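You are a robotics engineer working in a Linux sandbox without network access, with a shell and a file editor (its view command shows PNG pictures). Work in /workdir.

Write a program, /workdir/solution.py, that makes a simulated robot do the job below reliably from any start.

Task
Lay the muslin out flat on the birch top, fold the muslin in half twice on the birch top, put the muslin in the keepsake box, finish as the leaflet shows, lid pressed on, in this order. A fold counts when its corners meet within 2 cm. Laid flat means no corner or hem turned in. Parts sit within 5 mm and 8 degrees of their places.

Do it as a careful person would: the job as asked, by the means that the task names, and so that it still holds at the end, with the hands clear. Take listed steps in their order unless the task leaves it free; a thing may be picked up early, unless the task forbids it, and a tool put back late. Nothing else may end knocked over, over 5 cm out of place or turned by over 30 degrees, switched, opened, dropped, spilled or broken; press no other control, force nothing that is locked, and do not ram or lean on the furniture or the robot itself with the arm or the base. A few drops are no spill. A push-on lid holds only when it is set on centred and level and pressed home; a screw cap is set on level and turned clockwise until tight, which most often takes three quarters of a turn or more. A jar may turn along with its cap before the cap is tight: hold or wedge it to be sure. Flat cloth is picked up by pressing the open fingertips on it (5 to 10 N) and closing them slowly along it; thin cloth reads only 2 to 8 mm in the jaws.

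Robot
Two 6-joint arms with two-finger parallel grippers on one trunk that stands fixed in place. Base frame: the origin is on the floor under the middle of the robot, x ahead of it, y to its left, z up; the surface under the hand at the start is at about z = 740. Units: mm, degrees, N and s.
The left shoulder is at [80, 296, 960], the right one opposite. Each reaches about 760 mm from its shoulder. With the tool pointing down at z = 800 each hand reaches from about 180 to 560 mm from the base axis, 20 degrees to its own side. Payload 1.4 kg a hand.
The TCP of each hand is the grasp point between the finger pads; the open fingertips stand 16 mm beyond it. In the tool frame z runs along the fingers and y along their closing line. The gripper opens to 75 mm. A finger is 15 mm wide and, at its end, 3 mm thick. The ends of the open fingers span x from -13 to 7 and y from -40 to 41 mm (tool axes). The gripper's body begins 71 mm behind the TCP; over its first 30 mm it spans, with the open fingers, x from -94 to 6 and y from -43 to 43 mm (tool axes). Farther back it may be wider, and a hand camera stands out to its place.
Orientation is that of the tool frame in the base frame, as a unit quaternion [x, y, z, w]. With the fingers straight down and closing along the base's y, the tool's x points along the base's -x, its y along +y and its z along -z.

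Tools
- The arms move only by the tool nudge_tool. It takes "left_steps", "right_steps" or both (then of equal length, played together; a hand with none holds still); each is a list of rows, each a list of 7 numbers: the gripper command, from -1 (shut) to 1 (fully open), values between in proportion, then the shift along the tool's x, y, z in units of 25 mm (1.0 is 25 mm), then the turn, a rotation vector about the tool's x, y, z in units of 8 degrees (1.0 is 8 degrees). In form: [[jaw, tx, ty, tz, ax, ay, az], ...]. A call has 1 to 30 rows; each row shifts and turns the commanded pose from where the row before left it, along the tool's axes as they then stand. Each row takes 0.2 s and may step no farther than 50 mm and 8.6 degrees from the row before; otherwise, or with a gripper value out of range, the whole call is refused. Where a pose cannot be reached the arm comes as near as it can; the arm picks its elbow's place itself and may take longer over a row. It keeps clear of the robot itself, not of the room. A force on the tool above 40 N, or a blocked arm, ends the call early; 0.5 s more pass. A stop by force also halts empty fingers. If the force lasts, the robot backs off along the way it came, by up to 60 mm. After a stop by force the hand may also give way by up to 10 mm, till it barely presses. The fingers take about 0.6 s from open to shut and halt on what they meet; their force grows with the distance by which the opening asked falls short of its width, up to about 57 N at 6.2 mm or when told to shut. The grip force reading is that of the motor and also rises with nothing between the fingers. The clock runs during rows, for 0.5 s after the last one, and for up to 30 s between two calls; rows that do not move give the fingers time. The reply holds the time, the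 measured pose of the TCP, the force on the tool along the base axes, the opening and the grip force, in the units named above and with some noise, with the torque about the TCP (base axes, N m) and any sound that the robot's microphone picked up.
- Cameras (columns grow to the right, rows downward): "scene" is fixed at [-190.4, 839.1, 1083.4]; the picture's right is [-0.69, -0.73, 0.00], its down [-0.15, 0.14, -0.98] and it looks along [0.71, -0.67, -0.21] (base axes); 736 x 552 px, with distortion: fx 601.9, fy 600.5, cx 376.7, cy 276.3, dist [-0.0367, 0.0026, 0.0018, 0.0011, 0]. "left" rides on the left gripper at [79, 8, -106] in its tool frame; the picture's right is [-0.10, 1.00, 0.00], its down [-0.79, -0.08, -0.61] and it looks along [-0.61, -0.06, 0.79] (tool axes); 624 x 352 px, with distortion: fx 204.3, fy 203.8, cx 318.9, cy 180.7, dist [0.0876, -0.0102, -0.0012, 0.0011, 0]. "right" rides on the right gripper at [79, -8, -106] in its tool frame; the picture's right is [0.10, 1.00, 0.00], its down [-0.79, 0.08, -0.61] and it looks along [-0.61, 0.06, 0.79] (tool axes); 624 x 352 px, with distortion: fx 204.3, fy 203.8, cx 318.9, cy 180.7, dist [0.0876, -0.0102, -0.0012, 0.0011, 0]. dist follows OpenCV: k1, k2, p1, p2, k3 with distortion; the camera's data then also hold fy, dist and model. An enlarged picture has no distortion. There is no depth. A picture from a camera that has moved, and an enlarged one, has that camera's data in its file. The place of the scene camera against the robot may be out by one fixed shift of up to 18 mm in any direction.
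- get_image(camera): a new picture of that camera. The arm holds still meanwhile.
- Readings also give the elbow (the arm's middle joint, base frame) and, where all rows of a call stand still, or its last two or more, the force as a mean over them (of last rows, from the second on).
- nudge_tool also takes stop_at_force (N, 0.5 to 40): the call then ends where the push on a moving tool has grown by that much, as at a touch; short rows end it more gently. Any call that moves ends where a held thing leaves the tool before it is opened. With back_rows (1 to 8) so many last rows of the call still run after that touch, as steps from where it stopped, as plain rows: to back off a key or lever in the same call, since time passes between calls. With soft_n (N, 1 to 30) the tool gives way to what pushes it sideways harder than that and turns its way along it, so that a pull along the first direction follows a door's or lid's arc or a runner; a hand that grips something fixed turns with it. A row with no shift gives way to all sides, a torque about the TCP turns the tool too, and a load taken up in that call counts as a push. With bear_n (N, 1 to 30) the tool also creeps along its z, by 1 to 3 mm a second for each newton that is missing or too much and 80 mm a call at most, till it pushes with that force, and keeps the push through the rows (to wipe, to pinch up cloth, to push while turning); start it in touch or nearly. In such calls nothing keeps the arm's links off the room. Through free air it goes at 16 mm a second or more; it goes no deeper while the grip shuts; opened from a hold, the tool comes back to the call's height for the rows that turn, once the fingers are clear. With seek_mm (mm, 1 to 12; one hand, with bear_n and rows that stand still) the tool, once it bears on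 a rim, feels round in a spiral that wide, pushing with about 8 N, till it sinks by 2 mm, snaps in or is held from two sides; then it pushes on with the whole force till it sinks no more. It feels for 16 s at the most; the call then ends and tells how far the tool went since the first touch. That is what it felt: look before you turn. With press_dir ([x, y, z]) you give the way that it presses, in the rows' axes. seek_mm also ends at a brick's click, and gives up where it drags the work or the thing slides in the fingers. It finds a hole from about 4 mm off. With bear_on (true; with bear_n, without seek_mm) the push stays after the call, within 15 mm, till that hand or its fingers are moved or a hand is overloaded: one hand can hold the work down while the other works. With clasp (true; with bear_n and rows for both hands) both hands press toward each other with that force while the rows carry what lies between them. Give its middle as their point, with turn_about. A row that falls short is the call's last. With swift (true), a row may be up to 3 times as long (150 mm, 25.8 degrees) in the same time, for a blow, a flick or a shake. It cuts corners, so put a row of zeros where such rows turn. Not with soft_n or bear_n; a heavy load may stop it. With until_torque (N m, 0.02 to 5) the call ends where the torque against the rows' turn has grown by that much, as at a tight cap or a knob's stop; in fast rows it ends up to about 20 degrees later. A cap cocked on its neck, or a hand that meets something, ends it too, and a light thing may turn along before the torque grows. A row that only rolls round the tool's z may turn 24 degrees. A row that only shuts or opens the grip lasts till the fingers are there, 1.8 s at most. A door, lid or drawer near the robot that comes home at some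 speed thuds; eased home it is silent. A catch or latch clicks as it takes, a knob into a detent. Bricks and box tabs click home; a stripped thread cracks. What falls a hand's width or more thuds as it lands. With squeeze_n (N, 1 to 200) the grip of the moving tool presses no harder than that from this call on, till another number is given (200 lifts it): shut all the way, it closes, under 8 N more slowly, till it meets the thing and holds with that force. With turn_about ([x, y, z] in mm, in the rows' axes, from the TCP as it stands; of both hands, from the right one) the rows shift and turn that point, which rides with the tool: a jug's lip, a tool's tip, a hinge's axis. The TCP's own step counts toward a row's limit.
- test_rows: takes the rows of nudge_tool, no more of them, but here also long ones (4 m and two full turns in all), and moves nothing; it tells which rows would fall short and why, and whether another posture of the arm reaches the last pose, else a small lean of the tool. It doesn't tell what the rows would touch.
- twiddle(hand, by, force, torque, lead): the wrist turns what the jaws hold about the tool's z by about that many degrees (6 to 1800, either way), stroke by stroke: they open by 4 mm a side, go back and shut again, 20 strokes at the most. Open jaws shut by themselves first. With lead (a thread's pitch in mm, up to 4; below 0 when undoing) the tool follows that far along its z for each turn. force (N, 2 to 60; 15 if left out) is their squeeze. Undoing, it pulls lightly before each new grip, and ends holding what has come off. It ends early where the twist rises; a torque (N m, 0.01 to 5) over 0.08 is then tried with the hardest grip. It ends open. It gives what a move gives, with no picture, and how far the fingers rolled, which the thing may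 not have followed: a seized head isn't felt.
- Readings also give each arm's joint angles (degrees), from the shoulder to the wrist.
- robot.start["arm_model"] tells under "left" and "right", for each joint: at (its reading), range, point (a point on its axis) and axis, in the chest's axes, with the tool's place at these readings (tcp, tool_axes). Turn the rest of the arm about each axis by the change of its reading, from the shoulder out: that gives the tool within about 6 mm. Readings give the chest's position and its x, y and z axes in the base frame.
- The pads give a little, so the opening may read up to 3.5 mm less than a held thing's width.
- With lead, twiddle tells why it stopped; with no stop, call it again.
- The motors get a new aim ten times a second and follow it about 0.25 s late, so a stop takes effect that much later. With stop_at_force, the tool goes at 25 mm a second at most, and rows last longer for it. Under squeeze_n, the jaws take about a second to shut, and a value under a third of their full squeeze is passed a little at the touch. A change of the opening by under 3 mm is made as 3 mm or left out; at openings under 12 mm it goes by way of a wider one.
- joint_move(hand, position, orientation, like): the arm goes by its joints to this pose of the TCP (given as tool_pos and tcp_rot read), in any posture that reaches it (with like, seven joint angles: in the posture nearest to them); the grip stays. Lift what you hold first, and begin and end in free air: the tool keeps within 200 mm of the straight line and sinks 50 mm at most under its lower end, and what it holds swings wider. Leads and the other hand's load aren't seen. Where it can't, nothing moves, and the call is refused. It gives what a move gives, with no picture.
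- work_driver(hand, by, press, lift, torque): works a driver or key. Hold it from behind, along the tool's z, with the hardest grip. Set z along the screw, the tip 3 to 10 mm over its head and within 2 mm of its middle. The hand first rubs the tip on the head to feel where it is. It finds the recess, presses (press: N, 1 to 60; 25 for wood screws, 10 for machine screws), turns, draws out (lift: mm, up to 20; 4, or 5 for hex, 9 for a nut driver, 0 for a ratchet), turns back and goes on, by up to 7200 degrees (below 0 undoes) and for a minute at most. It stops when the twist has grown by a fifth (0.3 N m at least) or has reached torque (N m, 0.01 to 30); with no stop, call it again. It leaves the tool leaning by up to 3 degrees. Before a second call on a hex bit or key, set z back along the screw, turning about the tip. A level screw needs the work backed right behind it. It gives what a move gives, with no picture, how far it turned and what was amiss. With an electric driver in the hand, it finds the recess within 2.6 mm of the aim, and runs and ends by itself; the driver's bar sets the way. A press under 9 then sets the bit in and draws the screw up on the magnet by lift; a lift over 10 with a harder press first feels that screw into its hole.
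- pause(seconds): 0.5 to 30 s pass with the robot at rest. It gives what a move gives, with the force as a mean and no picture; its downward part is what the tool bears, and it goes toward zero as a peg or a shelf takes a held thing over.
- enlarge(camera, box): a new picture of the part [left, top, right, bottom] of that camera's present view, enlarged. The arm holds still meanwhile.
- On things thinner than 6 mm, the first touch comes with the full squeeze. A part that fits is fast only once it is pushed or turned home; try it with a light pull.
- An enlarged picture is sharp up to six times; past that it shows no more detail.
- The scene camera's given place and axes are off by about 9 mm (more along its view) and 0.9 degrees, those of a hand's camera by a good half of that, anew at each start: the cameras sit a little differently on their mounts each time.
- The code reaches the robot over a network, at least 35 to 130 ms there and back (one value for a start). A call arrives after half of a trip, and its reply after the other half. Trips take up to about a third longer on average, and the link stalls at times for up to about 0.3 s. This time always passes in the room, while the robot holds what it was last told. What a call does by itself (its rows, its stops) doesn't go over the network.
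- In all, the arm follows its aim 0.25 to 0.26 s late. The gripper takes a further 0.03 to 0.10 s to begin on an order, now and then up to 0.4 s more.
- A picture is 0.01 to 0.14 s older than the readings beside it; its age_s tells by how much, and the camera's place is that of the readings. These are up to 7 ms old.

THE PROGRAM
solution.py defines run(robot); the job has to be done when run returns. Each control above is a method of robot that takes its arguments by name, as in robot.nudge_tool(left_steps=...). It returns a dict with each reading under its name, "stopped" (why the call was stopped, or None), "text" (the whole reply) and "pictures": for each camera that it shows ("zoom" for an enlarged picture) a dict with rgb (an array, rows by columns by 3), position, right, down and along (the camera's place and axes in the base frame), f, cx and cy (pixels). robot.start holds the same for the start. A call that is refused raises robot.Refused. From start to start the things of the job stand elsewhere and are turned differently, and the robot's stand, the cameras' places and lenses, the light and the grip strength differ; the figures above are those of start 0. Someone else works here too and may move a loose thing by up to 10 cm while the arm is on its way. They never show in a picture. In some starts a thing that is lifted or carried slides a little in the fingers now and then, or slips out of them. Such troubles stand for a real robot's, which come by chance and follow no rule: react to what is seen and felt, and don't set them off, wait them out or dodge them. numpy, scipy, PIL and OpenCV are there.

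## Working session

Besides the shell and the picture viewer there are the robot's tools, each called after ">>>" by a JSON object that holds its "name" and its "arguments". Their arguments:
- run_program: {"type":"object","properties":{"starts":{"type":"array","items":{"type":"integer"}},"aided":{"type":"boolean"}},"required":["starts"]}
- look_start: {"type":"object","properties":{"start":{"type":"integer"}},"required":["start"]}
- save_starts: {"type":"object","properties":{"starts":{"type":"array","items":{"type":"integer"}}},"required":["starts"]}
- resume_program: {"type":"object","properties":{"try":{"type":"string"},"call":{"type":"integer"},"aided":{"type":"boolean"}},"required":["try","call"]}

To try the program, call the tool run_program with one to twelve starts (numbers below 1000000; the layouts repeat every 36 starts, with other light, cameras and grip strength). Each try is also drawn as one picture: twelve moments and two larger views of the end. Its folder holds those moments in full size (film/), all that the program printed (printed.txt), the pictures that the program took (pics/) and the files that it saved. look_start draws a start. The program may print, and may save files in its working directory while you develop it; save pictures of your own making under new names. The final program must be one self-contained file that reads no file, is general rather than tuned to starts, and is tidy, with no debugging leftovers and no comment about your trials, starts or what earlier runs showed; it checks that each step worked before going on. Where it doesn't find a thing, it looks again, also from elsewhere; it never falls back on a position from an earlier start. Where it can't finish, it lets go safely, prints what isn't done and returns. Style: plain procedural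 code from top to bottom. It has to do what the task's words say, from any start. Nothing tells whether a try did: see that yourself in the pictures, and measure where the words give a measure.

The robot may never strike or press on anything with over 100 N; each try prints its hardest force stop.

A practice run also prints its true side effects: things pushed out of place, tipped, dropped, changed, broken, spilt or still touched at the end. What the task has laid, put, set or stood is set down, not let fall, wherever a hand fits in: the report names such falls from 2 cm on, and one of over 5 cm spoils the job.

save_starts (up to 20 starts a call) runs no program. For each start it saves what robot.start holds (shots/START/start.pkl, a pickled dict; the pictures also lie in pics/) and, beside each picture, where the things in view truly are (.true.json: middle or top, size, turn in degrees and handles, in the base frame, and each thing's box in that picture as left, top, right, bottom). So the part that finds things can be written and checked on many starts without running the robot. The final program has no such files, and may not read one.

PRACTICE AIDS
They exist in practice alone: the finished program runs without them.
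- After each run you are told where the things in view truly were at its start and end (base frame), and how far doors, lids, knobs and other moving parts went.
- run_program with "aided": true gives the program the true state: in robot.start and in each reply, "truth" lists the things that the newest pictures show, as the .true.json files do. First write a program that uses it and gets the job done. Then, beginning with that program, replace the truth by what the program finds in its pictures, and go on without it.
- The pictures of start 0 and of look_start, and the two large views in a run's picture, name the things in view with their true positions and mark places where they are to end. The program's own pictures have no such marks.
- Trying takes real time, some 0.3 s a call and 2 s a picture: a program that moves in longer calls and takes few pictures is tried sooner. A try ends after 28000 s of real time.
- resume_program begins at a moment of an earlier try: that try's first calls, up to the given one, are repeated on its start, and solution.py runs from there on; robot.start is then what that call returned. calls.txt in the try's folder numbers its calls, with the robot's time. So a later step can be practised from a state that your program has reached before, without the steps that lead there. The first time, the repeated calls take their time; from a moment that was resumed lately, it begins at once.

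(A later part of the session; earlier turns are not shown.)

```bash
cd /workdir && cat src/p1_arm.py src/p2_see.py
```

```text
"""Lay out and fold the muslin, pack the keepsake box as the leaflet shows, and press its lid on.

Lengths are in mm and angles in degrees, in the base frame. A pose is (position, rotation matrix).
"""
import cv2
import numpy as np
from scipy.ndimage import map_coordinates
from scipy.spatial.transform import Rotation

HANDS = ('left', 'right')
SIDE = {'left': 1, 'right': -1}
X, Y, Z = np.eye(3)
TABLE = 740.
FINGERTIP = 16.
JOINT_RANGE = np.array([[-140, 140], [-88, 118], [16, 175], [-88, 88], [-88, 88], [-118, 118.]])
HAND_HULL = np.array([[79, 0, -106], [-94, -43, -71], [-94, 43, -71], [6, -43, -71], [6, 43, -71.]])
TRUNK_FRONT, TRUNK_TOP = 190., 895.

STATE = {}                                          # the robot and its newest readings
AIM = {}                                            # each hand's commanded pose, as the motors read
JAW = {}                                            # each hand's commanded opening
ERROR = {hand: np.zeros(15) for hand in HANDS}      # joint offsets, camera shift and turn, shoulder shift
THINGS = {}                                         # the pose in which each thing was last seen


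# ---------------------------------------------------------------- geometry

def turn(vector):
    return cv2.Rodrigues(np.radians(np.asarray(vector, float)))[0]


def turn_vector(rotation):
    return Rotation.from_matrix(rotation).as_rotvec(degrees=True)


def unit(vector):
    return vector / np.linalg.norm(vector)


def distance(a, b):
    return np.linalg.norm(np.asarray(a)[..., :2] - np.asarray(b)[..., :2], axis=-1)


def bearing(vector):
    return np.degrees(np.arctan2(vector[1], vector[0]))


def heading(yaw):
    return turn(yaw * Z)[:, 0]


def wrap(angle, period=360):
    return (angle + period / 2) % period - period / 2


def at_height(point, z):
    return np.array([point[0], point[1], z], float)


def placed(points, pose):
    return np.asarray(points) @ pose[1].T + pose[0]


def downward(yaw=0., pitch=0., roll=0.):
    """A tool that points down, faces along yaw, and has its fingertips swung forward by pitch."""
    return turn(yaw * Z) @ turn(-pitch * Y) @ turn(roll * X) @ np.diag([-1., 1., -1.])


# ---------------------------------------------------------------- kinematics

def shoulder(hand):
    return np.array([60., 300. * SIDE[hand], 960.])


def azimuth(hand, point):
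    return bearing(np.asarray(point)[:2] - shoulder(hand)[:2])


def tool_pose(hand, q):
    rotation = turn(q[0] * Z)
    position = shoulder(hand) + rotation @ [20, 0, 0]
    for angle, link in zip(q[1:4], ([0, 0, 264.2], [-59.8, 0, 245], [0, 0, 73.8])):
        rotation = rotation @ turn(angle * Y)
        position = position + rotation @ link
    rotation = rotation @ turn(q[4] * X) @ turn(q[5] * Z)
    return position + rotation @ [44.1, 0, 166.6], rotation


def joints(hand, pose):
    """The joint angles for a pose; beyond the arm's length, those of the stretched arm."""
    position, rotation = pose
    wrist = position - rotation @ [44.1, 0, 166.6] - shoulder(hand)
    swing = bearing(wrist)
    local = turn(-swing * Z) @ rotation
    side = np.degrees(np.arcsin(-local[1, 2]))
    pitch = np.degrees(np.arctan2(local[0, 2], local[2, 2])) % 360
    roll = bearing((turn(-side * X) @ turn(-pitch * Y) @ local)[:, 0])
    out = np.hypot(*wrist[:2]) - 20 - 73.8 * np.sin(np.radians(pitch))
    up = wrist[2] - 73.8 * np.cos(np.radians(pitch))
    bend = np.arccos(np.clip((out ** 2 + up ** 2 - 264.2 ** 2 - 252.2 ** 2) / (2 * 264.2 * 252.2), -1, 1))
    upper = np.degrees(np.arctan2(out, up) - np.arctan2(252.2 * np.sin(bend), 264.2 + 252.2 * np.cos(bend)))
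    elbow = np.degrees(bend) + 13.72
    return np.array([swing, upper, elbow, pitch - upper - elbow, side, roll])


def slack(q, error):
    """How far the joints truly stand from their readings: fixed offsets and the elbow's sag."""
    return error[:6] + [0, 0, .55 * np.sin(np.radians(q[1] + q[2] - 14)), 0, 0, 0]


def true_pose(hand, q, error=None):
    error = ERROR[hand] if error is None else error
    position, rotation = tool_pose(hand, q + slack(q, error))
    return position + error[12:], rotation


def read_joints(hand, pose):
    q = joints(hand, (pose[0] - ERROR[hand][12:], pose[1]))
    return q - slack(q, ERROR[hand])


def reachable(hand, pose, margin=3.):
    q, hull = read_joints(hand, pose), placed(HAND_HULL, pose)
    return bool(np.all(q > JOINT_RANGE[:, 0] + margin) and np.all(q < JOINT_RANGE[:, 1] - margin) and q[2] > 35
                and np.all((hull[:, 0] > TRUNK_FRONT + margin) | (hull[:, 2] > TRUNK_TOP)))


def leaning(hand, position, rotation):
    """That pose, leant as little as the arm needs to reach it, and drawn toward its resting pose if that is not enough."""
    for part in np.arange(0, 1, .05):
        point, axes = between((np.asarray(position, float), rotation), rest_pose(hand), part)
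        for lean in sorted(range(-24, 70, 2), key=abs):
            pose = point, turn(lean * heading(azimuth(hand, point) - 90)) @ axes
            if reachable(hand, pose):
                return pose
    return rest_pose(hand)


def pitched(hand, ends, yaw, least=0):
    """The pose with the fingers' ends at that point, closing level, and pitched as little as the arm needs."""
    for pitch in range(least, 50, 2):
        rotation = downward(yaw, pitch)
        pose = ends - rotation @ [0, 0, FINGERTIP], rotation
        if reachable(hand, pose, 5) and reachable(hand, (pose[0] + 25 * Z, rotation), 2):
            return pose
    return None


def raised(hand, pose, height):
    return leaning(hand, pose[0] + height * Z, pose[1])


# ---------------------------------------------------------------- motion

def reading(hand):
    reply = STATE['reply']
    return np.array(reply[hand + '_tool_pos'], float), Rotation.from_quat(reply[hand + '_tcp_rot']).as_matrix()


def where(hand):
    return true_pose(hand, joints(hand, reading(hand)))


def aimed(hand):
    return true_pose(hand, joints(hand, AIM[hand]))


def opening(hand):
    return STATE['reply'][hand + '_gripper_width']


def step_count(a, b, step, spin=None):
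    angle = np.linalg.norm(turn_vector(a[1].T @ b[1]))
    return max(1, int(np.ceil(max(np.linalg.norm(b[0] - a[0]) / step, angle / (spin or min(7.5, step / 4 + 2))))))


def between(a, b, part):
    return a[0] + (b[0] - a[0]) * part, a[1] @ turn(turn_vector(a[1].T @ b[1]) * part)


def route(hand, a, b, step=40., count=None):
    """Poses along the straight line from a to b; by way of the joints where that is out of reach."""
    count = count or step_count(a, b, step)
    path = [between(a, b, (i + 1) / count) for i in range(count)]
    if all(reachable(hand, pose, .5) for pose in path[:-1]):
        return path
    first, last = read_joints(hand, a), read_joints(hand, b)
    while True:
        path = [true_pose(hand, first + (last - first) * (i + 1) / count) for i in range(count)]
        if all(step_count(u, v, step) == 1 for u, v in zip([a] + path, path)):
            return path
        count += 1


def rows_for(paths, jaw):
    """The rows that take the hands along their paths; long steps are split, and AIM and JAW follow."""
    rows = {hand: [] for hand in paths}
    JAW.update({} if jaw is None else dict.fromkeys(paths, float(jaw)))
    for i in range(max(len(path) for path in paths.values())):
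        legs = {hand: (AIM[hand], tool_pose(hand, read_joints(hand, path[min(i, len(path) - 1)])))
                for hand, path in paths.items()}
        count = max(step_count(*leg, 48, 8.3) for leg in legs.values())
        for hand, leg in legs.items():
            for part in np.arange(1, count + 1) / count:
                (position, rotation), AIM[hand] = AIM[hand], between(*leg, part)
                step = np.r_[rotation.T @ (AIM[hand][0] - position) / 25, turn_vector(rotation.T @ AIM[hand][1]) / 8]
                rows[hand].append([JAW[hand] / 37.5 - 1] + np.round(step, 6).tolist())
    return rows


def play(paths, jaw=None, rest=0, **options):
    """Runs the hands along paths of true poses. False if they were stopped on the way."""
    rows = rows_for({hand: path + path[-1:] * rest for hand, path in paths.items()}, jaw)
    for first in range(0, max(map(len, rows.values())), 30):
        steps = {hand + '_steps': rows[hand][first:first + 30] for hand in paths}
        reply = STATE['reply'] = STATE['robot'].nudge_tool(**steps, **options)
        if 'snap' in reply['text']:
            STATE['snapped'] = True
        if reply['stopped'] or 'as far as' in reply['text']:
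            for hand in paths:
                AIM[hand] = reading(hand)
                if not reply['stopped']:
                    renew_aim(hand)
            return False
    return True


def renew_aim(hand):
    """Gives the robot the hand's aim outright, after rows that it could not follow to their end."""
    try:
        STATE['reply'] = STATE['robot'].joint_move(hand=hand, position=AIM[hand][0].tolist(),
                                                   orientation=Rotation.from_matrix(AIM[hand][1]).as_quat().tolist())
    except STATE['robot'].Refused:
        pass


def move(hand, *poses, step=40., jaw=None, rest=0, **options):
    path = [aimed(hand)]
    for pose in poses:
        path += route(hand, path[-1], pose, step)
    return play({hand: path[1:]}, jaw, rest, **options)


def shift(hand, offset, **options):
    position, rotation = aimed(hand)
    return move(hand, leaning(hand, position + offset, rotation), **options)


def move_both(poses, step=40., jaw=None, rest=0, count=None, **options):
    count = count or max(step_count(aimed(hand), pose, step) for hand, pose in poses.items())
    paths = {hand: route(hand, aimed(hand), pose, step, count) for hand, pose in poses.items()}
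    return play(paths, jaw, rest, **options)


def corrected(hand, pose, gain=.85):
    """The hand's aim, moved on by what the hand still lacks of that pose."""
    (position, rotation), aim = where(hand), aimed(hand)
    return aim[0] + gain * (pose[0] - position), turn(gain * turn_vector(pose[1] @ rotation.T)) @ aim[1]


def home_in(poses, tolerance=2.5, rounds=3):
    for _ in range(rounds):
        off = {hand: pose for hand, pose in poses.items() if np.linalg.norm(pose[0] - where(hand)[0]) > tolerance}
        if not off:
            return
        move_both({hand: corrected(hand, pose) for hand, pose in off.items()}, step=15)


def grip(hands, *widths, **options):
    """Sets the fingers to these openings in turn, with the arms at rest."""
    rows = [[width / 37.5 - 1, 0, 0, 0, 0, 0, 0] for width in widths]
    STATE['reply'] = STATE['robot'].nudge_tool(**{hand + '_steps': rows for hand in hands}, **options)
    JAW.update(dict.fromkeys(hands, float(widths[-1])))


def steady(*hands):
    """A dying wiggle of all joints, which works off their friction so that the hands come to their aims."""
    swings = np.outer([1, 1, -.9, -.9, .7, .7, -.5, -.5, .3, .3, -.15, 0], [.7, 1, -1, 1, 1, 1])
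    play({hand: [true_pose(hand, joints(hand, AIM[hand]) + swing) for swing in swings] for hand in hands})


def rest_pose(hand):
    return np.array([280., 300. * SIDE[hand], 980.]), downward()


def park(hand, **options):
    move(hand, leaning(hand, *rest_pose(hand)), **options)


# ---------------------------------------------------------------- pictures

BALANCE = {}                                        # colour gains that give the wood one hue in both cameras
MOUNT = {}                                          # each camera's given pose in its tool's axes


def balance_colours(hand, rgb):
    pixels = cv2.blur(rgb.astype(np.float32), (3, 3)).reshape(-1, 3) + 4
    red, blue = np.log(pixels[:, 0] / pixels[:, 1]), np.log(pixels[:, 2] / pixels[:, 1])
    warm = (pixels[:, 0] > 70) & (red > .1) & (blue < -.2)
    warm &= blue < np.median(blue[warm])
    gains = np.exp([.17 - np.median(red[warm]), 0, -.33 - np.median(blue[warm])])
    BALANCE[hand] = (gains / np.median(pixels[warm, 1])).astype(np.float32)


def as_view(hand, shot):
    position, rotation = reading(hand)
    axes = np.array([shot['right'], shot['down'], shot['along']]).T
    return {'hand': hand, 'rgb': shot['rgb'] * BALANCE[hand], 'joints': joints(hand, reading(hand)),
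            'mount': (rotation.T @ (shot['position'] - position), rotation.T @ axes),
            'focal': np.array([shot['f'], shot.get('fy', shot['f'])]), 'centre': np.array([shot['cx'], shot['cy']]),
            'dist': np.array(shot.get('dist', np.zeros(5)), float)}


def picture(hand):
    return as_view(hand, STATE['robot'].get_image(camera=hand)['pictures'][hand])


def camera(view, error=None, play_in_joints=0):
    error = ERROR[view['hand']] if error is None else error
    position, rotation = true_pose(view['hand'], view['joints'] + play_in_joints, error)
    return position + rotation @ (view['mount'][0] + error[6:9]), rotation @ view['mount'][1] @ turn(error[9:12])


def project(view, points, eye=None):
    """Where points show in the picture; far outside it for those that the lens does not take in."""
    position, rotation = eye or camera(view)
    local = (points - position) @ rotation
    u, v = np.moveaxis(local[..., :2] / np.maximum(local[..., 2:], 1e-3), -1, 0)
    k1, k2, p1, p2, k3 = view['dist']
    r = np.minimum(u * u + v * v, 6)
    gain = 1 + r * (k1 + r * (k2 + r * k3))
    bent = [u * gain + 2 * p1 * u * v + p2 * (r + 2 * u * u), v * gain + p1 * (r + 2 * v * v) + 2 * p2 * u * v]
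    return np.stack(bent, -1) * view['focal'] + view['centre']


def sample(image, pixels, outside=0.):
    return map_coordinates(image, [pixels[..., 1], pixels[..., 0]], order=1, cval=outside, output=float)


def colour(view, name):
    """A map of the picture that is positive where it shows that colour."""
    if name not in view:
        r, g, b = np.moveaxis(cv2.GaussianBlur(view['rgb'], (0, 0), .7) + .03, -1, 0)
        red, blue = np.log(r / g), np.log(b / g)
        view[name] = {
            'dark': lambda: .36 - np.maximum(np.maximum(r, g), b),
            'blue': lambda: np.minimum(blue - red - .12, blue + .02),
            'green': lambda: np.minimum(-red - .04, .04 - blue),
            'red': lambda: red - blue / 2 - .62,
            'pink': lambda: np.minimum(red - .28, blue + .08),
            'wood': lambda: np.minimum(np.minimum(red - .03, .4 - red), -blue - .14),
            'white': lambda: .16 - np.hypot(red - .01, blue + .05),
            'grey': lambda: .2 - np.hypot(red + .05, blue - .02),
        }[name]()
        if name != 'dark':
            view[name] = np.minimum(view[name], .1 - colour(view, 'dark'))
    return view[name]


def ground(middle, size, z, step):
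    """A level grid of points about middle; its rows go along x and its columns along y."""
    spans = [middle[i] + np.arange(-size[i] / 2, size[i] / 2 + step / 2, step) for i in range(2)]
    xs, ys = np.meshgrid(*spans, indexing='ij')
    return np.dstack([xs, ys, np.full_like(xs, z)])


# ---------------------------------------------------------------- fitting shapes to outlines

def cuboid(size, spacing=6.):
    """Points on a cuboid's edges, each with the edge's direction and the normals of its two faces."""
    low, high = np.array([[-size[0] / 2, -size[1] / 2, 0], [size[0] / 2, size[1] / 2, size[2]]])
    axes, edges = np.eye(3), []
    for along, a, b in ((0, 1, 2), (1, 0, 2), (2, 0, 1)):
        for sign_a, sign_b in ((-1, -1), (-1, 1), (1, -1), (1, 1)):
            corner = np.where(axes[a] * sign_a + axes[b] * sign_b > 0, high, low)
            for run in np.arange(spacing / 2, size[along] - 1, spacing):
                edges.append([corner + axes[along] * run, axes[along], axes[a] * sign_a, axes[b] * sign_b])
    return np.array(edges)


def top_edges(edges):
    """Those edges of an upright shape that run round its top, made to count from every side."""
    top = edges[edges[:, 3, 2] + edges[:, 2, 2] > .5]
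    return np.stack([top[:, 0], top[:, 1], 0 * top[:, 1] + Z, (top[:, 2] + top[:, 3] - Z) / 10 - Z], 1)


SIZE = {'box': (208, 208, 70), 'lid': (216, 216, 20), 'tray': (56, 199, 20), 'tin': (41, 41, 25), 'brick': (45, 25, 24)}
SYMMETRY = {'box': 90, 'lid': 90, 'tray': 180, 'tin': 15, 'brick': 180}
COLOUR = {'box': 'blue', 'lid': 'blue', 'tray': 'white', 'tin': 'grey', 'brick': 'red'}
EDGES = {'box': cuboid(SIZE['box']), 'lid': cuboid(SIZE['lid']), 'brick': cuboid(SIZE['brick'], 2.),
         'tray': top_edges(cuboid(SIZE['tray'], 3.)),
         'tin': top_edges(np.array([[20.5 * heading(a) + 25 * Z, heading(a + 90), heading(a), Z] for a in range(0, 360, 6)]))}
CONTRASTS = {                                       # other colours, and a mix of channels that falls toward them
    'blue': [(('wood', 'white'), (-1, 0, 1))],
    'white': [(('wood', 'white'), (0, 0, 1)), (('blue', 'green'), (1, 0, 0))],
    'grey': [(('wood',), (-1, 0, 1)), (('white', 'blue', 'green'), (1, 0, 0))],
    'red': [(('wood', 'white', 'blue', 'green'), (1, -1, 0))]}


def outline(view, edges, pose, eye):
    """Those edge points that bound the shape in this view: the points, their pixels and outward normals."""
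    points = placed(edges[:, 0], pose)
    along, face_a, face_b = (edges[:, i] @ pose[1].T for i in (1, 2, 3))
    pixels = project(view, points, eye)
    keep = np.sum((eye[0] - points) * face_a, 1) * np.sum((eye[0] - points) * face_b, 1) < 0
    keep &= np.all((pixels > 4) & (pixels < np.array(view['rgb'].shape[1::-1]) - 5), 1)
    points, pixels = points[keep], pixels[keep]
    normals = (project(view, points + along[keep], eye) - pixels)[:, ::-1] * [1, -1]
    outward = project(view, points + (face_a + face_b)[keep], eye) - pixels
    normals *= (np.sign(np.sum(normals * outward, 1)) / np.linalg.norm(normals, axis=1))[:, None]
    return edges[keep, 0], pixels, normals


def borders(view, expected, inner, outer, weights, reach):
    """Moves each outline point along its normal to where the inner colour meets an outer one."""
    points, pixels, normals = expected
    offsets = np.arange(-reach - 2.5, reach + 2.6, .5)
    line = pixels[:, None] + offsets[:, None] * normals[:, None]
    level = sample(view['rgb'] @ np.float32(weights), line)
    fall = level[:, 3:-7] - level[:, 7:-3]
    beyond = np.max([sample(colour(view, name), line) for name in outer], 0)
    valid = (sample(colour(view, inner), line)[:, :-10] > 0) & (beyond[:, 10:] > 0) & (fall > .05)
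    offsets, rows = offsets[5:-5], np.arange(len(points))[:, None]
    best = np.argmax(fall * valid * (1 - .4 * abs(offsets) / reach), 1)[:, None]
    near = np.clip(best + np.arange(-2, 3), 0, len(offsets) - 1)
    share = np.maximum(fall[rows, near] - fall[rows, best] / 2, 1e-9)
    found = pixels + normals * (np.sum(offsets[near] * share, 1) / share.sum(1))[:, None]
    keep = valid[rows, best].ravel()
    return points[keep], found[keep], normals[keep]


def seen_borders(view, name, pose, eye, reach):
    expected = outline(view, EDGES[name], pose, eye)
    found = [borders(view, expected, COLOUR[name], *contrast, reach) for contrast in CONTRASTS[COLOUR[name]]]
    return [np.concatenate(part) for part in zip(*found)]


def gaps(view, seen, pose, eye):
    points, pixels, normals = seen
    return np.sum((project(view, placed(points, pose), eye) - pixels) * normals, 1)


def improve(misfit, x, scale):
    """One least-squares step. misfit gives gaps, of which the wide ones count less, and doubts in units of one."""
    gap, doubt = misfit(x)
    errors = np.r_[gap, doubt]
    slopes = np.array([np.concatenate(misfit(x + nudge)) - errors for nudge in np.eye(len(x)) * 1e-3]) / 1e-3
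    weights = np.r_[.3 / (scale ** 2 + gap ** 2), np.ones(len(doubt))]
    return x - np.linalg.solve((slopes * weights) @ slopes.T, slopes @ (weights * errors))


def nudged(pose, change):
    return pose[0] + change[:3], turn(change[3:6]) @ pose[1]


# ---------------------------------------------------------------- calibration

CALIBRATION_POSES = {                               # x, y, z, yaw, pitch, roll
    'left': [(290, 340, 990, -60, 30, 0), (290, 200, 1020, -80, -10, 20), (310, 280, 890, -80, 0, 30),
             (310, 120, 890, -60, 10, 30), (290, -30, 960, 20, -15, -10), (300, 70, 890, 40, -10, -30),
             (310, 340, 920, 70, -20, -30)],
    'right': [(290, -170, 890, -60, -20, 20), (300, 10, 890, -30, 0, -10), (320, 0, 950, 0, 10, 0),
              (380, -10, 960, 30, 10, 10), (300, -90, 900, 70, 30, -20), (260, -270, 970, 80, 20, 0),
              (290, -300, 900, 30, 20, 20)]}
BACKLASH = [.2, .08, .08, .15, .15, .15]
FINGER_ENDS = np.array([[5.3, -39.8, FINGERTIP], [5.3, 39.8, FINGERTIP]])


def square_matches(view, grid, step):
    """For each yaw and place on the grid, how well a blue square of the lid's size fits the view there."""
    pixels = project(view, grid)
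    evidence = np.float32(sample(colour(view, 'blue'), pixels) > 0) - (sample(colour(view, 'wood'), pixels) > 0)
    local = ground((0, 0), (360, 360), 0, step)
    matches = []
    for yaw in range(0, 90, 5):
        size = np.max(abs(local @ turn(yaw * Z)), -1)
        pattern = np.float32(size < 108) - 1.5 * np.float32((size > 112) & (size < 135))
        matches.append(cv2.filter2D(evidence, -1, pattern / np.sum(size < 108), borderType=cv2.BORDER_CONSTANT))
    return np.array(matches)


def rough_squares(views):
    """Rough poses of the two blue squares on the table: the box, which stands to the left, and the lid."""
    grid = ground((380, 0), (560, 1160), TABLE + 40, 8.)
    matches = np.array([square_matches(view, grid, 8.) for view in views])
    total, poses = np.maximum(matches.max(1), 0).sum(0), []
    for _ in range(2):
        middle = grid.reshape(-1, 3)[total.argmax()]
        yaw = 5. * np.maximum(matches[:, :, distance(grid, middle) < 50].max(2), 0).sum(0).argmax()
        poses.append((at_height(middle, TABLE), turn(wrap(yaw, 90) * Z)))
        total[distance(grid, middle) < 210] = 0
    return sorted(poses, key=lambda pose: -pose[0][1])


def finger_ends(views):
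    """The pixels of the open fingers' ends, which stand still while the background changes."""
    zoom = 4
    level = np.percentile([view['rgb'][..., 0] for view in views], 70, axis=0).astype(np.float32)
    level = cv2.resize(level, None, fx=zoom, fy=zoom, interpolation=cv2.INTER_CUBIC)
    ends = []
    for guess in project(views[0], FINGER_ENDS, views[0]['mount']):
        left, top = ((guess - 30) * zoom).astype(int)
        window = level[top:top + 60 * zoom, left:left + 60 * zoom]
        dark = np.uint8(window < (np.percentile(window, 3) + np.percentile(window, 65)) / 2)
        _, labels, stats, _ = cv2.connectedComponentsWithStats(dark)
        rows, columns = np.nonzero(labels == 1 + stats[1:, 4].argmax())
        ends.append([columns[rows <= rows.min() + zoom].mean() + left, rows.min() + top])
    return (np.array(ends) + .5) / zoom - .5


def fit_arms(views):
    """Finds both arms' errors, and the poses of box and lid, that explain all views. Gives the worst view's gap."""
    rough = rough_squares(views)
    own = {hand: [view for view in views if view['hand'] == hand] for hand in HANDS}
    ends = {hand: finger_ends(own[hand]) for hand in HANDS}
    arm = [.7, .7, 1, 2.5, 2.5, 2.5, 6, 6, 6, .4, .4, .4, 15, 6, 4]
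    spread = np.r_[arm, arm, [50, 50, .7, .01, .01, 15], [50, 50, 6, 2, 2, 15], BACKLASH * len(views)]
    x = np.zeros(len(spread))

    def unpack(x):
        errors = {'left': x[:15], 'right': x[15:30]}
        eyes = [camera(view, errors[view['hand']], play) for view, play in zip(views, x[42:].reshape(-1, 6))]
        return errors, [nudged(rough[0], x[30:36]), nudged(rough[1], x[36:42])], eyes

    def arm_doubts(hand, error):
        """The fingers' ends show where they are, and the readings are right within millimetres at rest."""
        view, q = own[hand][0], joints(hand, rest_pose(hand))
        eye = view['mount'][0] + error[6:9], view['mount'][1] @ turn(error[9:12])
        return np.r_[(project(view, FINGER_ENDS, eye) - ends[hand]).ravel() / .6,
                     (true_pose(hand, q, error)[0] - tool_pose(hand, q)[0]) / 4]

    def view_gaps(x):
        _, poses, eyes = unpack(x)
        return [np.concatenate([gaps(view, part, pose, eye) for part, pose in zip(both, poses)])
                for view, both, eye in zip(views, seen, eyes)]

    def misfit(x):
        return np.concatenate(view_gaps(x)), np.r_[x / spread, arm_doubts('left', x[:15]), arm_doubts('right', x[15:30])]

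    for reach in (40, 30, 22, 15, 9, 5, 3, 3):
        _, poses, eyes = unpack(x)
        seen = [[seen_borders(view, name, pose, eye, reach) for name, pose in zip(('box', 'lid'), poses)]
                for view, eye in zip(views, eyes)]
        x = improve(misfit, x, reach / 5)
    errors, (THINGS['box'], THINGS['lid']), _ = unpack(x)
    ERROR.update(errors)
    return max(np.median(abs(gap)) if len(gap) > 15 else np.inf for gap in view_gaps(x))


def calibrate():
    for _ in range(3):
        views = []
        for hand in HANDS:
            ERROR[hand] = np.zeros(15)
            park(hand, jaw=75)
        for hand in HANDS:
            for pose in CALIBRATION_POSES[hand]:
                move(hand, (np.array(pose[:3], float), downward(*pose[3:])), rest=2)
                views.append(picture(hand))
            park(hand)
        if fit_arms(views) < .5:
            return
    raise RuntimeError('the box and its lid were not found')


def begin(robot):
    STATE.update(robot=robot, reply=robot.start)
    for hand in HANDS:
        AIM[hand], JAW[hand] = reading(hand), 75.
        balance_colours(hand, robot.start['pictures'][hand]['rgb'])
        MOUNT[hand] = as_view(hand, robot.start['pictures'][hand])['mount']
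```

```bash
cd /workdir && cat dev/c5.py && for s in 23 26 35 34; do echo == $s; grep -v '^    ' runs/071_start$s/out.txt | cut -c1-220 | tail -32; done
```

```text
NAMES = {'box': 'keepsake box', 'lid': 'keepsake lid', 'tray': 'little tray', 'tin': 'tooth tin', 'brick': 'toy brick'}
def report(name, tag='truth'):
    t = DBG['truth'].get(NAMES[name]); b = DBG['truth'].get('keepsake box')
    if t and b: say('   ', tag, name, np.array(t['centre']) - b['centre'], t['yaw'], t['tilt'], t['foot_top_z'], 'box', b['centre'], b['yaw'])
def off_truth(name):
    t = DBG['truth'].get(NAMES[name])
    if not t or name not in THINGS: return ''
    c = placed([0, 0, {'lid': 23.5}.get(name, SIZE[name][2] / 2)], THINGS[name])
    return f"err {c - t['centre']} yaw {wrap(bearing(THINGS[name][1][:, 0]) - t['yaw'] - 90, SYMMETRY[name]):.1f} tilt {np.degrees(np.arccos(THINGS[name][1][2, 2])):.0f}/{t['tilt']}"
def logged(name, after=None):
    f = globals()[name]
    def g(*a, **k):
        r = f(*a, **k); (after or (lambda r, *a, **k: say(' ', name, '->', r if isinstance(r, (bool, type(None))) else '.', [x for x in a if isinstance(x, (str, tuple, bool, int, float, np.floating)) and np.isscalar(x)])))(r, *a, **k); return r
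    globals()[name] = g
def slant(R):
    yaw = bearing(R[:, 1]) - 90; z = turn(-yaw * Z) @ R[:, 2]; return np.round([yaw, np.degrees(np.arcsin(z[0])), np.degrees(np.arcsin(z[1]))])
logged('recognise', lambda r, name, views: say('  recognise', name, r, round(float(STATE['match']), 2), STATE.get('fit'), off_truth(name)))
logged('plan', lambda r, hand, name, *a: say('   plan', hand, name, r[0][0], slant(r[0][1]), r[1:3], off_truth(name), STATE.get('fit')))
logged('take', lambda r, hand, name, *a: say('  take', hand, name, bool(r), opening(hand), STATE.get('grasp', [0])[0]))
for n in ('set_down', 'pack'): logged(n)
== 23
[269 t286]   take right tin True 39.4 [ 3.6 -0.7 28.1]
[285 t304]   set_down -> True ['right', 'tin']
[290 t310]   recognise box True 0.86 ([151, 145], [154, 150], -0.04) err [-3.8  2.1 -0.1] yaw 0.2 tilt 0/0
[294 t315]   recognise tin True 0.87 ([61, 71], [61, 71], -0.19) err [-1.2  1.1  3.2] yaw 7.0 tilt 0/0
[294 t315]    plan left tin [346.8   0.1 770.7] [0. 0. 0.] (41, 67) err [-1.2  1.1  3.2] yaw 7.0 tilt 0/0 ([61, 71], [61, 71], -0.19)
[296 t317]    plan left tin [346.8  -0.1 769.9] [0. 0. 0.] (41, 67) err [-1.2  0.9  2.4] yaw 7.0 tilt 0/0 ([63, 68, 62], [63, 68, 62], -0.17)
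[308 t328]   take left tin True 39.4 [ 0.1  0.2 27.8]
[310 t329]     held True ([45], [52], -0.12) [-0.1 -0.1 29.4]
[310 t329]     box ([37], [37], 0.13) [377.2 320.6 740.5]
[316 t336]     held True ([38], [51], -0.07) [-0.6 -0.3 30.1]
[316 t336]     box ([58], [59], -0.34) [375.5 319.9 740.2]
[316 t336]    off [-0.6  0.4 30.4] [-0.9  0.6  0.2]
[327 t345]    lowered -2.2043472013725705 [-0.  -0.  -2.2]
[328 t345]     truth tin [68.  0. 18.] -37.0 1 [780.0, 806.0] box [378.0, 318.0, 775.0] -90.0
[335 t352]    seated? ([56, 61], [61, 61], -0.2) (array([-1.4,  1. ,  0.2]), array([ 0.6,  0.5, -0. ]))
[335 t352]     PACKED tin [68.  1. 17.] -37.0 0 [780.0, 805.0] box [378.0, 318.0, 775.0] -90.0
[335 t352]   pack -> True ['tin']
[336 t354] MARK tin
[336 t354] DONE tin
[340 t359]   recognise brick True 0.87 ([88, 89], [88, 90], -0.2) err [-2.2 -3.7 -0.9] yaw 0.2 tilt 9/10
[340 t359] Traceback (most recent call last):
  File "solution.py", line 1493, in run
  File "solution.py", line 1529, in main
  File "solution.py", line 1402, in put_in_place
  File "solution.py", line 1309, in bring
  File "solution.py", line 1514, in g
  File "solution.py", line 1265, in take
  File "solution.py", line 1514, in g
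  File "solution.py", line 1216, in plan
RuntimeError: the brick lies out of reach

[340 t359] end; real 302
== 26
[377 t408]   take left brick True 24.0 [-1.7  0.4 26.6]
[379 t410]     held True ([72], [75], -0.09) [-2.5 -0.2 28.1]
[379 t410]     box ([0], [0], 0.0) [373.3 319.  740.2]
[385 t417]     held True ([76], [78], 0.02) [-1.6 -0.7 29.4]
[385 t417]     box ([42], [42], 0.0) [373.4 320.3 740.2]
[385 t417]    off [-1.5 -1.2 27.6] [ 0.3  1.2 -0. ]
[388 t419]     held True ([76], [79], 0.08) [-2.1 -0.7 29.6]
[388 t419]     box ([40], [40], 0.13) [373.8 319.5 740.4]
[388 t419]    off [-1.   1.5 29.9] [0.  0.8 0.1]
[391 t421]     held True ([77], [79], 0.08) [-2.  -0.6 30. ]
[391 t421]     box ([39], [39], -0.02) [374.  319.6 740.3]
[391 t421]    off [-0.4  0.4 30.2] [ 0.1  0.5 -0.1]
[406 t433]    lowered -3.44520064829112 [ 0.5  0.2 -3.4]
[407 t433]     truth brick [67. 82. 18.] 90.0 5 [779.0, 807.0] box [375.0, 317.0, 775.0] -90.0
[414 t441]    seated? ([87, 88], [87, 88], -0.72) (array([ 2.2, -3.3,  0.1]), array([ -4.4, -10.1,  -0.3]))
[414 t441]     PACKED brick [66. 81. 17.] 91.0 0 [780.0, 804.0] box [375.0, 319.0, 775.0] -89.0
[414 t441]   pack -> . ['brick']
[418 t445]   recognise box True 0.84 ([133, 132], [134, 138], 0.11) err [-0.7  1.2  0.2] yaw -0.5 tilt 0/0
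[422 t450]   recognise brick True 0.95 ([88, 88], [88, 88], -0.4) err [ 1.9  3.4 -4.5] yaw -0.4 tilt 13/0
[422 t450] Traceback (most recent call last):
  File "solution.py", line 1493, in run
  File "solution.py", line 1529, in main
  File "solution.py", line 1406, in put_in_place
  File "solution.py", line 1514, in g
  File "solution.py", line 1378, in pack
  File "solution.py", line 1514, in g
  File "solution.py", line 1265, in take
  File "solution.py", line 1514, in g
  File "solution.py", line 1216, in plan
RuntimeError: the brick lies out of reach

[422 t450] end; real 367
== 35
[407 t439]   recognise brick True 1.0 ([90, 90], [90, 90], -0.6) err [-0.4  0.7  1.5] yaw -0.0 tilt 1/0
[407 t439]    plan left brick [352.6   0.7 769.5] [-61.   0.   0.] (25, 51) err [-0.4  0.7  1.5] yaw -0.0 tilt 1/0 ([90, 90], [90, 90], -0.6)
[409 t442]    plan left brick [351.4  -0.6 767.6] [-61.   0.   0.] (25, 51) err [-1.6 -0.6 -0.4] yaw -0.3 tilt 1/0 ([90, 90, 88], [90, 90, 89], -0.4)
[421 t453]   take left brick True 23.9 [-1.2 -0.2 26.6]
[423 t454]     held True ([69], [73], -0.02) [-2.7 -0.  27.8]
[423 t454]     box ([0], [0], 0.0) [376.7 319.5 740.1]
[428 t461]     held True ([76], [77], 0.06) [-1.7 -1.1 28.7]
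[428 t461]     box ([46], [46], -0.3) [377.  320.8 739.5]
[428 t461]    off [-1.1 -2.4 30.5] [ 0.2  0.1 -0.6]
[431 t462]     held True ([75], [77], 0.09) [-1.5 -1.1 29.2]
[431 t462]     box ([45], [45], -0.26) [376.9 320.8 739.1]
[431 t462]    off [-1.3 -0.6 30.6] [-0.4  0.3 -0.9]
[444 t473]    lowered -3.1415947545106064 [ 0.5  0.6 -3.1]
[445 t473]     truth brick [67. 81. 18.] -91.0 3 [779.0, 806.0] box [379.0, 318.0, 775.0] -90.0
[452 t481]    seated? ([87, 88], [87, 88], -0.69) (array([ 2. , -3.2,  0.3]), array([ -3.6, -10. ,  -0.3]))
[452 t481]     PACKED brick [67. 79. 17.] -90.0 0 [780.0, 804.0] box [379.0, 321.0, 775.0] -90.0
[452 t481]   pack -> . ['brick']
[456 t486]   recognise box True 0.85 ([137, 136], [137, 136], -0.01) err [-1.6  1.1  0.1] yaw 0.1 tilt 0/0
[460 t490]   recognise brick True 0.88 ([88, 88], [88, 88], -0.45) err [ 0.4  4.4 -3.5] yaw -0.0 tilt 12/0
[460 t490] Traceback (most recent call last):
  File "solution.py", line 1493, in run
  File "solution.py", line 1529, in main
  File "solution.py", line 1406, in put_in_place
  File "solution.py", line 1514, in g
  File "solution.py", line 1378, in pack
  File "solution.py", line 1514, in g
  File "solution.py", line 1265, in take
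  File "solution.py", line 1514, in g
  File "solution.py", line 1216, in plan
RuntimeError: the brick lies out of reach

[460 t490] end; real 411
== 34
[275 t301]    plan left tin [320.4  -0.9 770.9] [0. 0. 0.] (41, 67) err [-1.6  1.1  3.4] yaw -1.0 tilt 1/0 ([60, 64], [60, 64], -0.1)
[277 t303]    plan left tin [320.4  -1.2 769.6] [0. 0. 0.] (41, 67) err [-1.6  0.8  2.1] yaw -1.0 tilt 1/0 ([60, 62, 63], [60, 62, 63], -0.11)
[288 t313]   take left tin True 39.4 [-1.3 -2.1 29.4]
[290 t314]     held True ([48], [57], -0.18) [-2.7 -1.3 31.7]
[290 t314]     box ([15], [15], -0.01) [271.4 316.7 740.2]
[296 t321]     held True ([40], [51], -0.08) [-3.2 -1.3 32.8]
[296 t321]     box ([60], [60], -0.13) [271.  316.8 740. ]
[296 t321]    off [ 0.9 -0.3 29.3] [-0.5  0.7  0.5]
[308 t331]    lowered -2.763537650375042 [ 0.4 -0.3 -2.8]
[309 t331]     truth tin [67.  0. 17.] -88.0 1 [779.0, 805.0] box [275.0, 316.0, 775.0] -90.0
[316 t339]    seated? ([59, 59], [60, 60], -0.2) (array([-1.2,  0.2, -0.6]), array([ 0.2, -0.1,  0. ]))
[316 t339]     PACKED tin [67.  1. 17.] -88.0 0 [780.0, 805.0] box [275.0, 316.0, 775.0] -90.0
[316 t339]   pack -> True ['tin']
[317 t340] MARK tin
[317 t340] DONE tin
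[321 t344]   recognise brick True 0.75 ([18, 38], [46, 41], -0.46) err [-5.1  4.7 -2.6] yaw 83.4 tilt 7/10
[321 t344]    plan right brick [ 377.9 -432.9  768.7] [-5. 15. -7.] (25, 51) err [-5.1  4.7 -2.6] yaw 83.4 tilt 7/10 ([18, 38], [46, 41], -0.46)
[323 t346]    plan right brick [ 376.7 -433.3  769.9] [ 2. -0. -8.] (25, 51) err [-10.2   4.5  -2. ] yaw 87.6 tilt 8/10 ([38, 38, 35], [40, 40, 35], -0.26)
[342 t364]   take right brick False 51.3 [-2.3 -3.9 17.2]
[346 t368]   recognise brick True 0.72 ([90, 90], [90, 90], -0.84) err [-2.3 -2.2  1.1] yaw 1.9 tilt 3/0
[346 t368] Traceback (most recent call last):
  File "solution.py", line 1493, in run
  File "solution.py", line 1529, in main
  File "solution.py", line 1402, in put_in_place
  File "solution.py", line 1309, in bring
  File "solution.py", line 1514, in g
  File "solution.py", line 1265, in take
  File "solution.py", line 1514, in g
  File "solution.py", line 1216, in plan
RuntimeError: the brick lies out of reach

[346 t368] end; real 317
```

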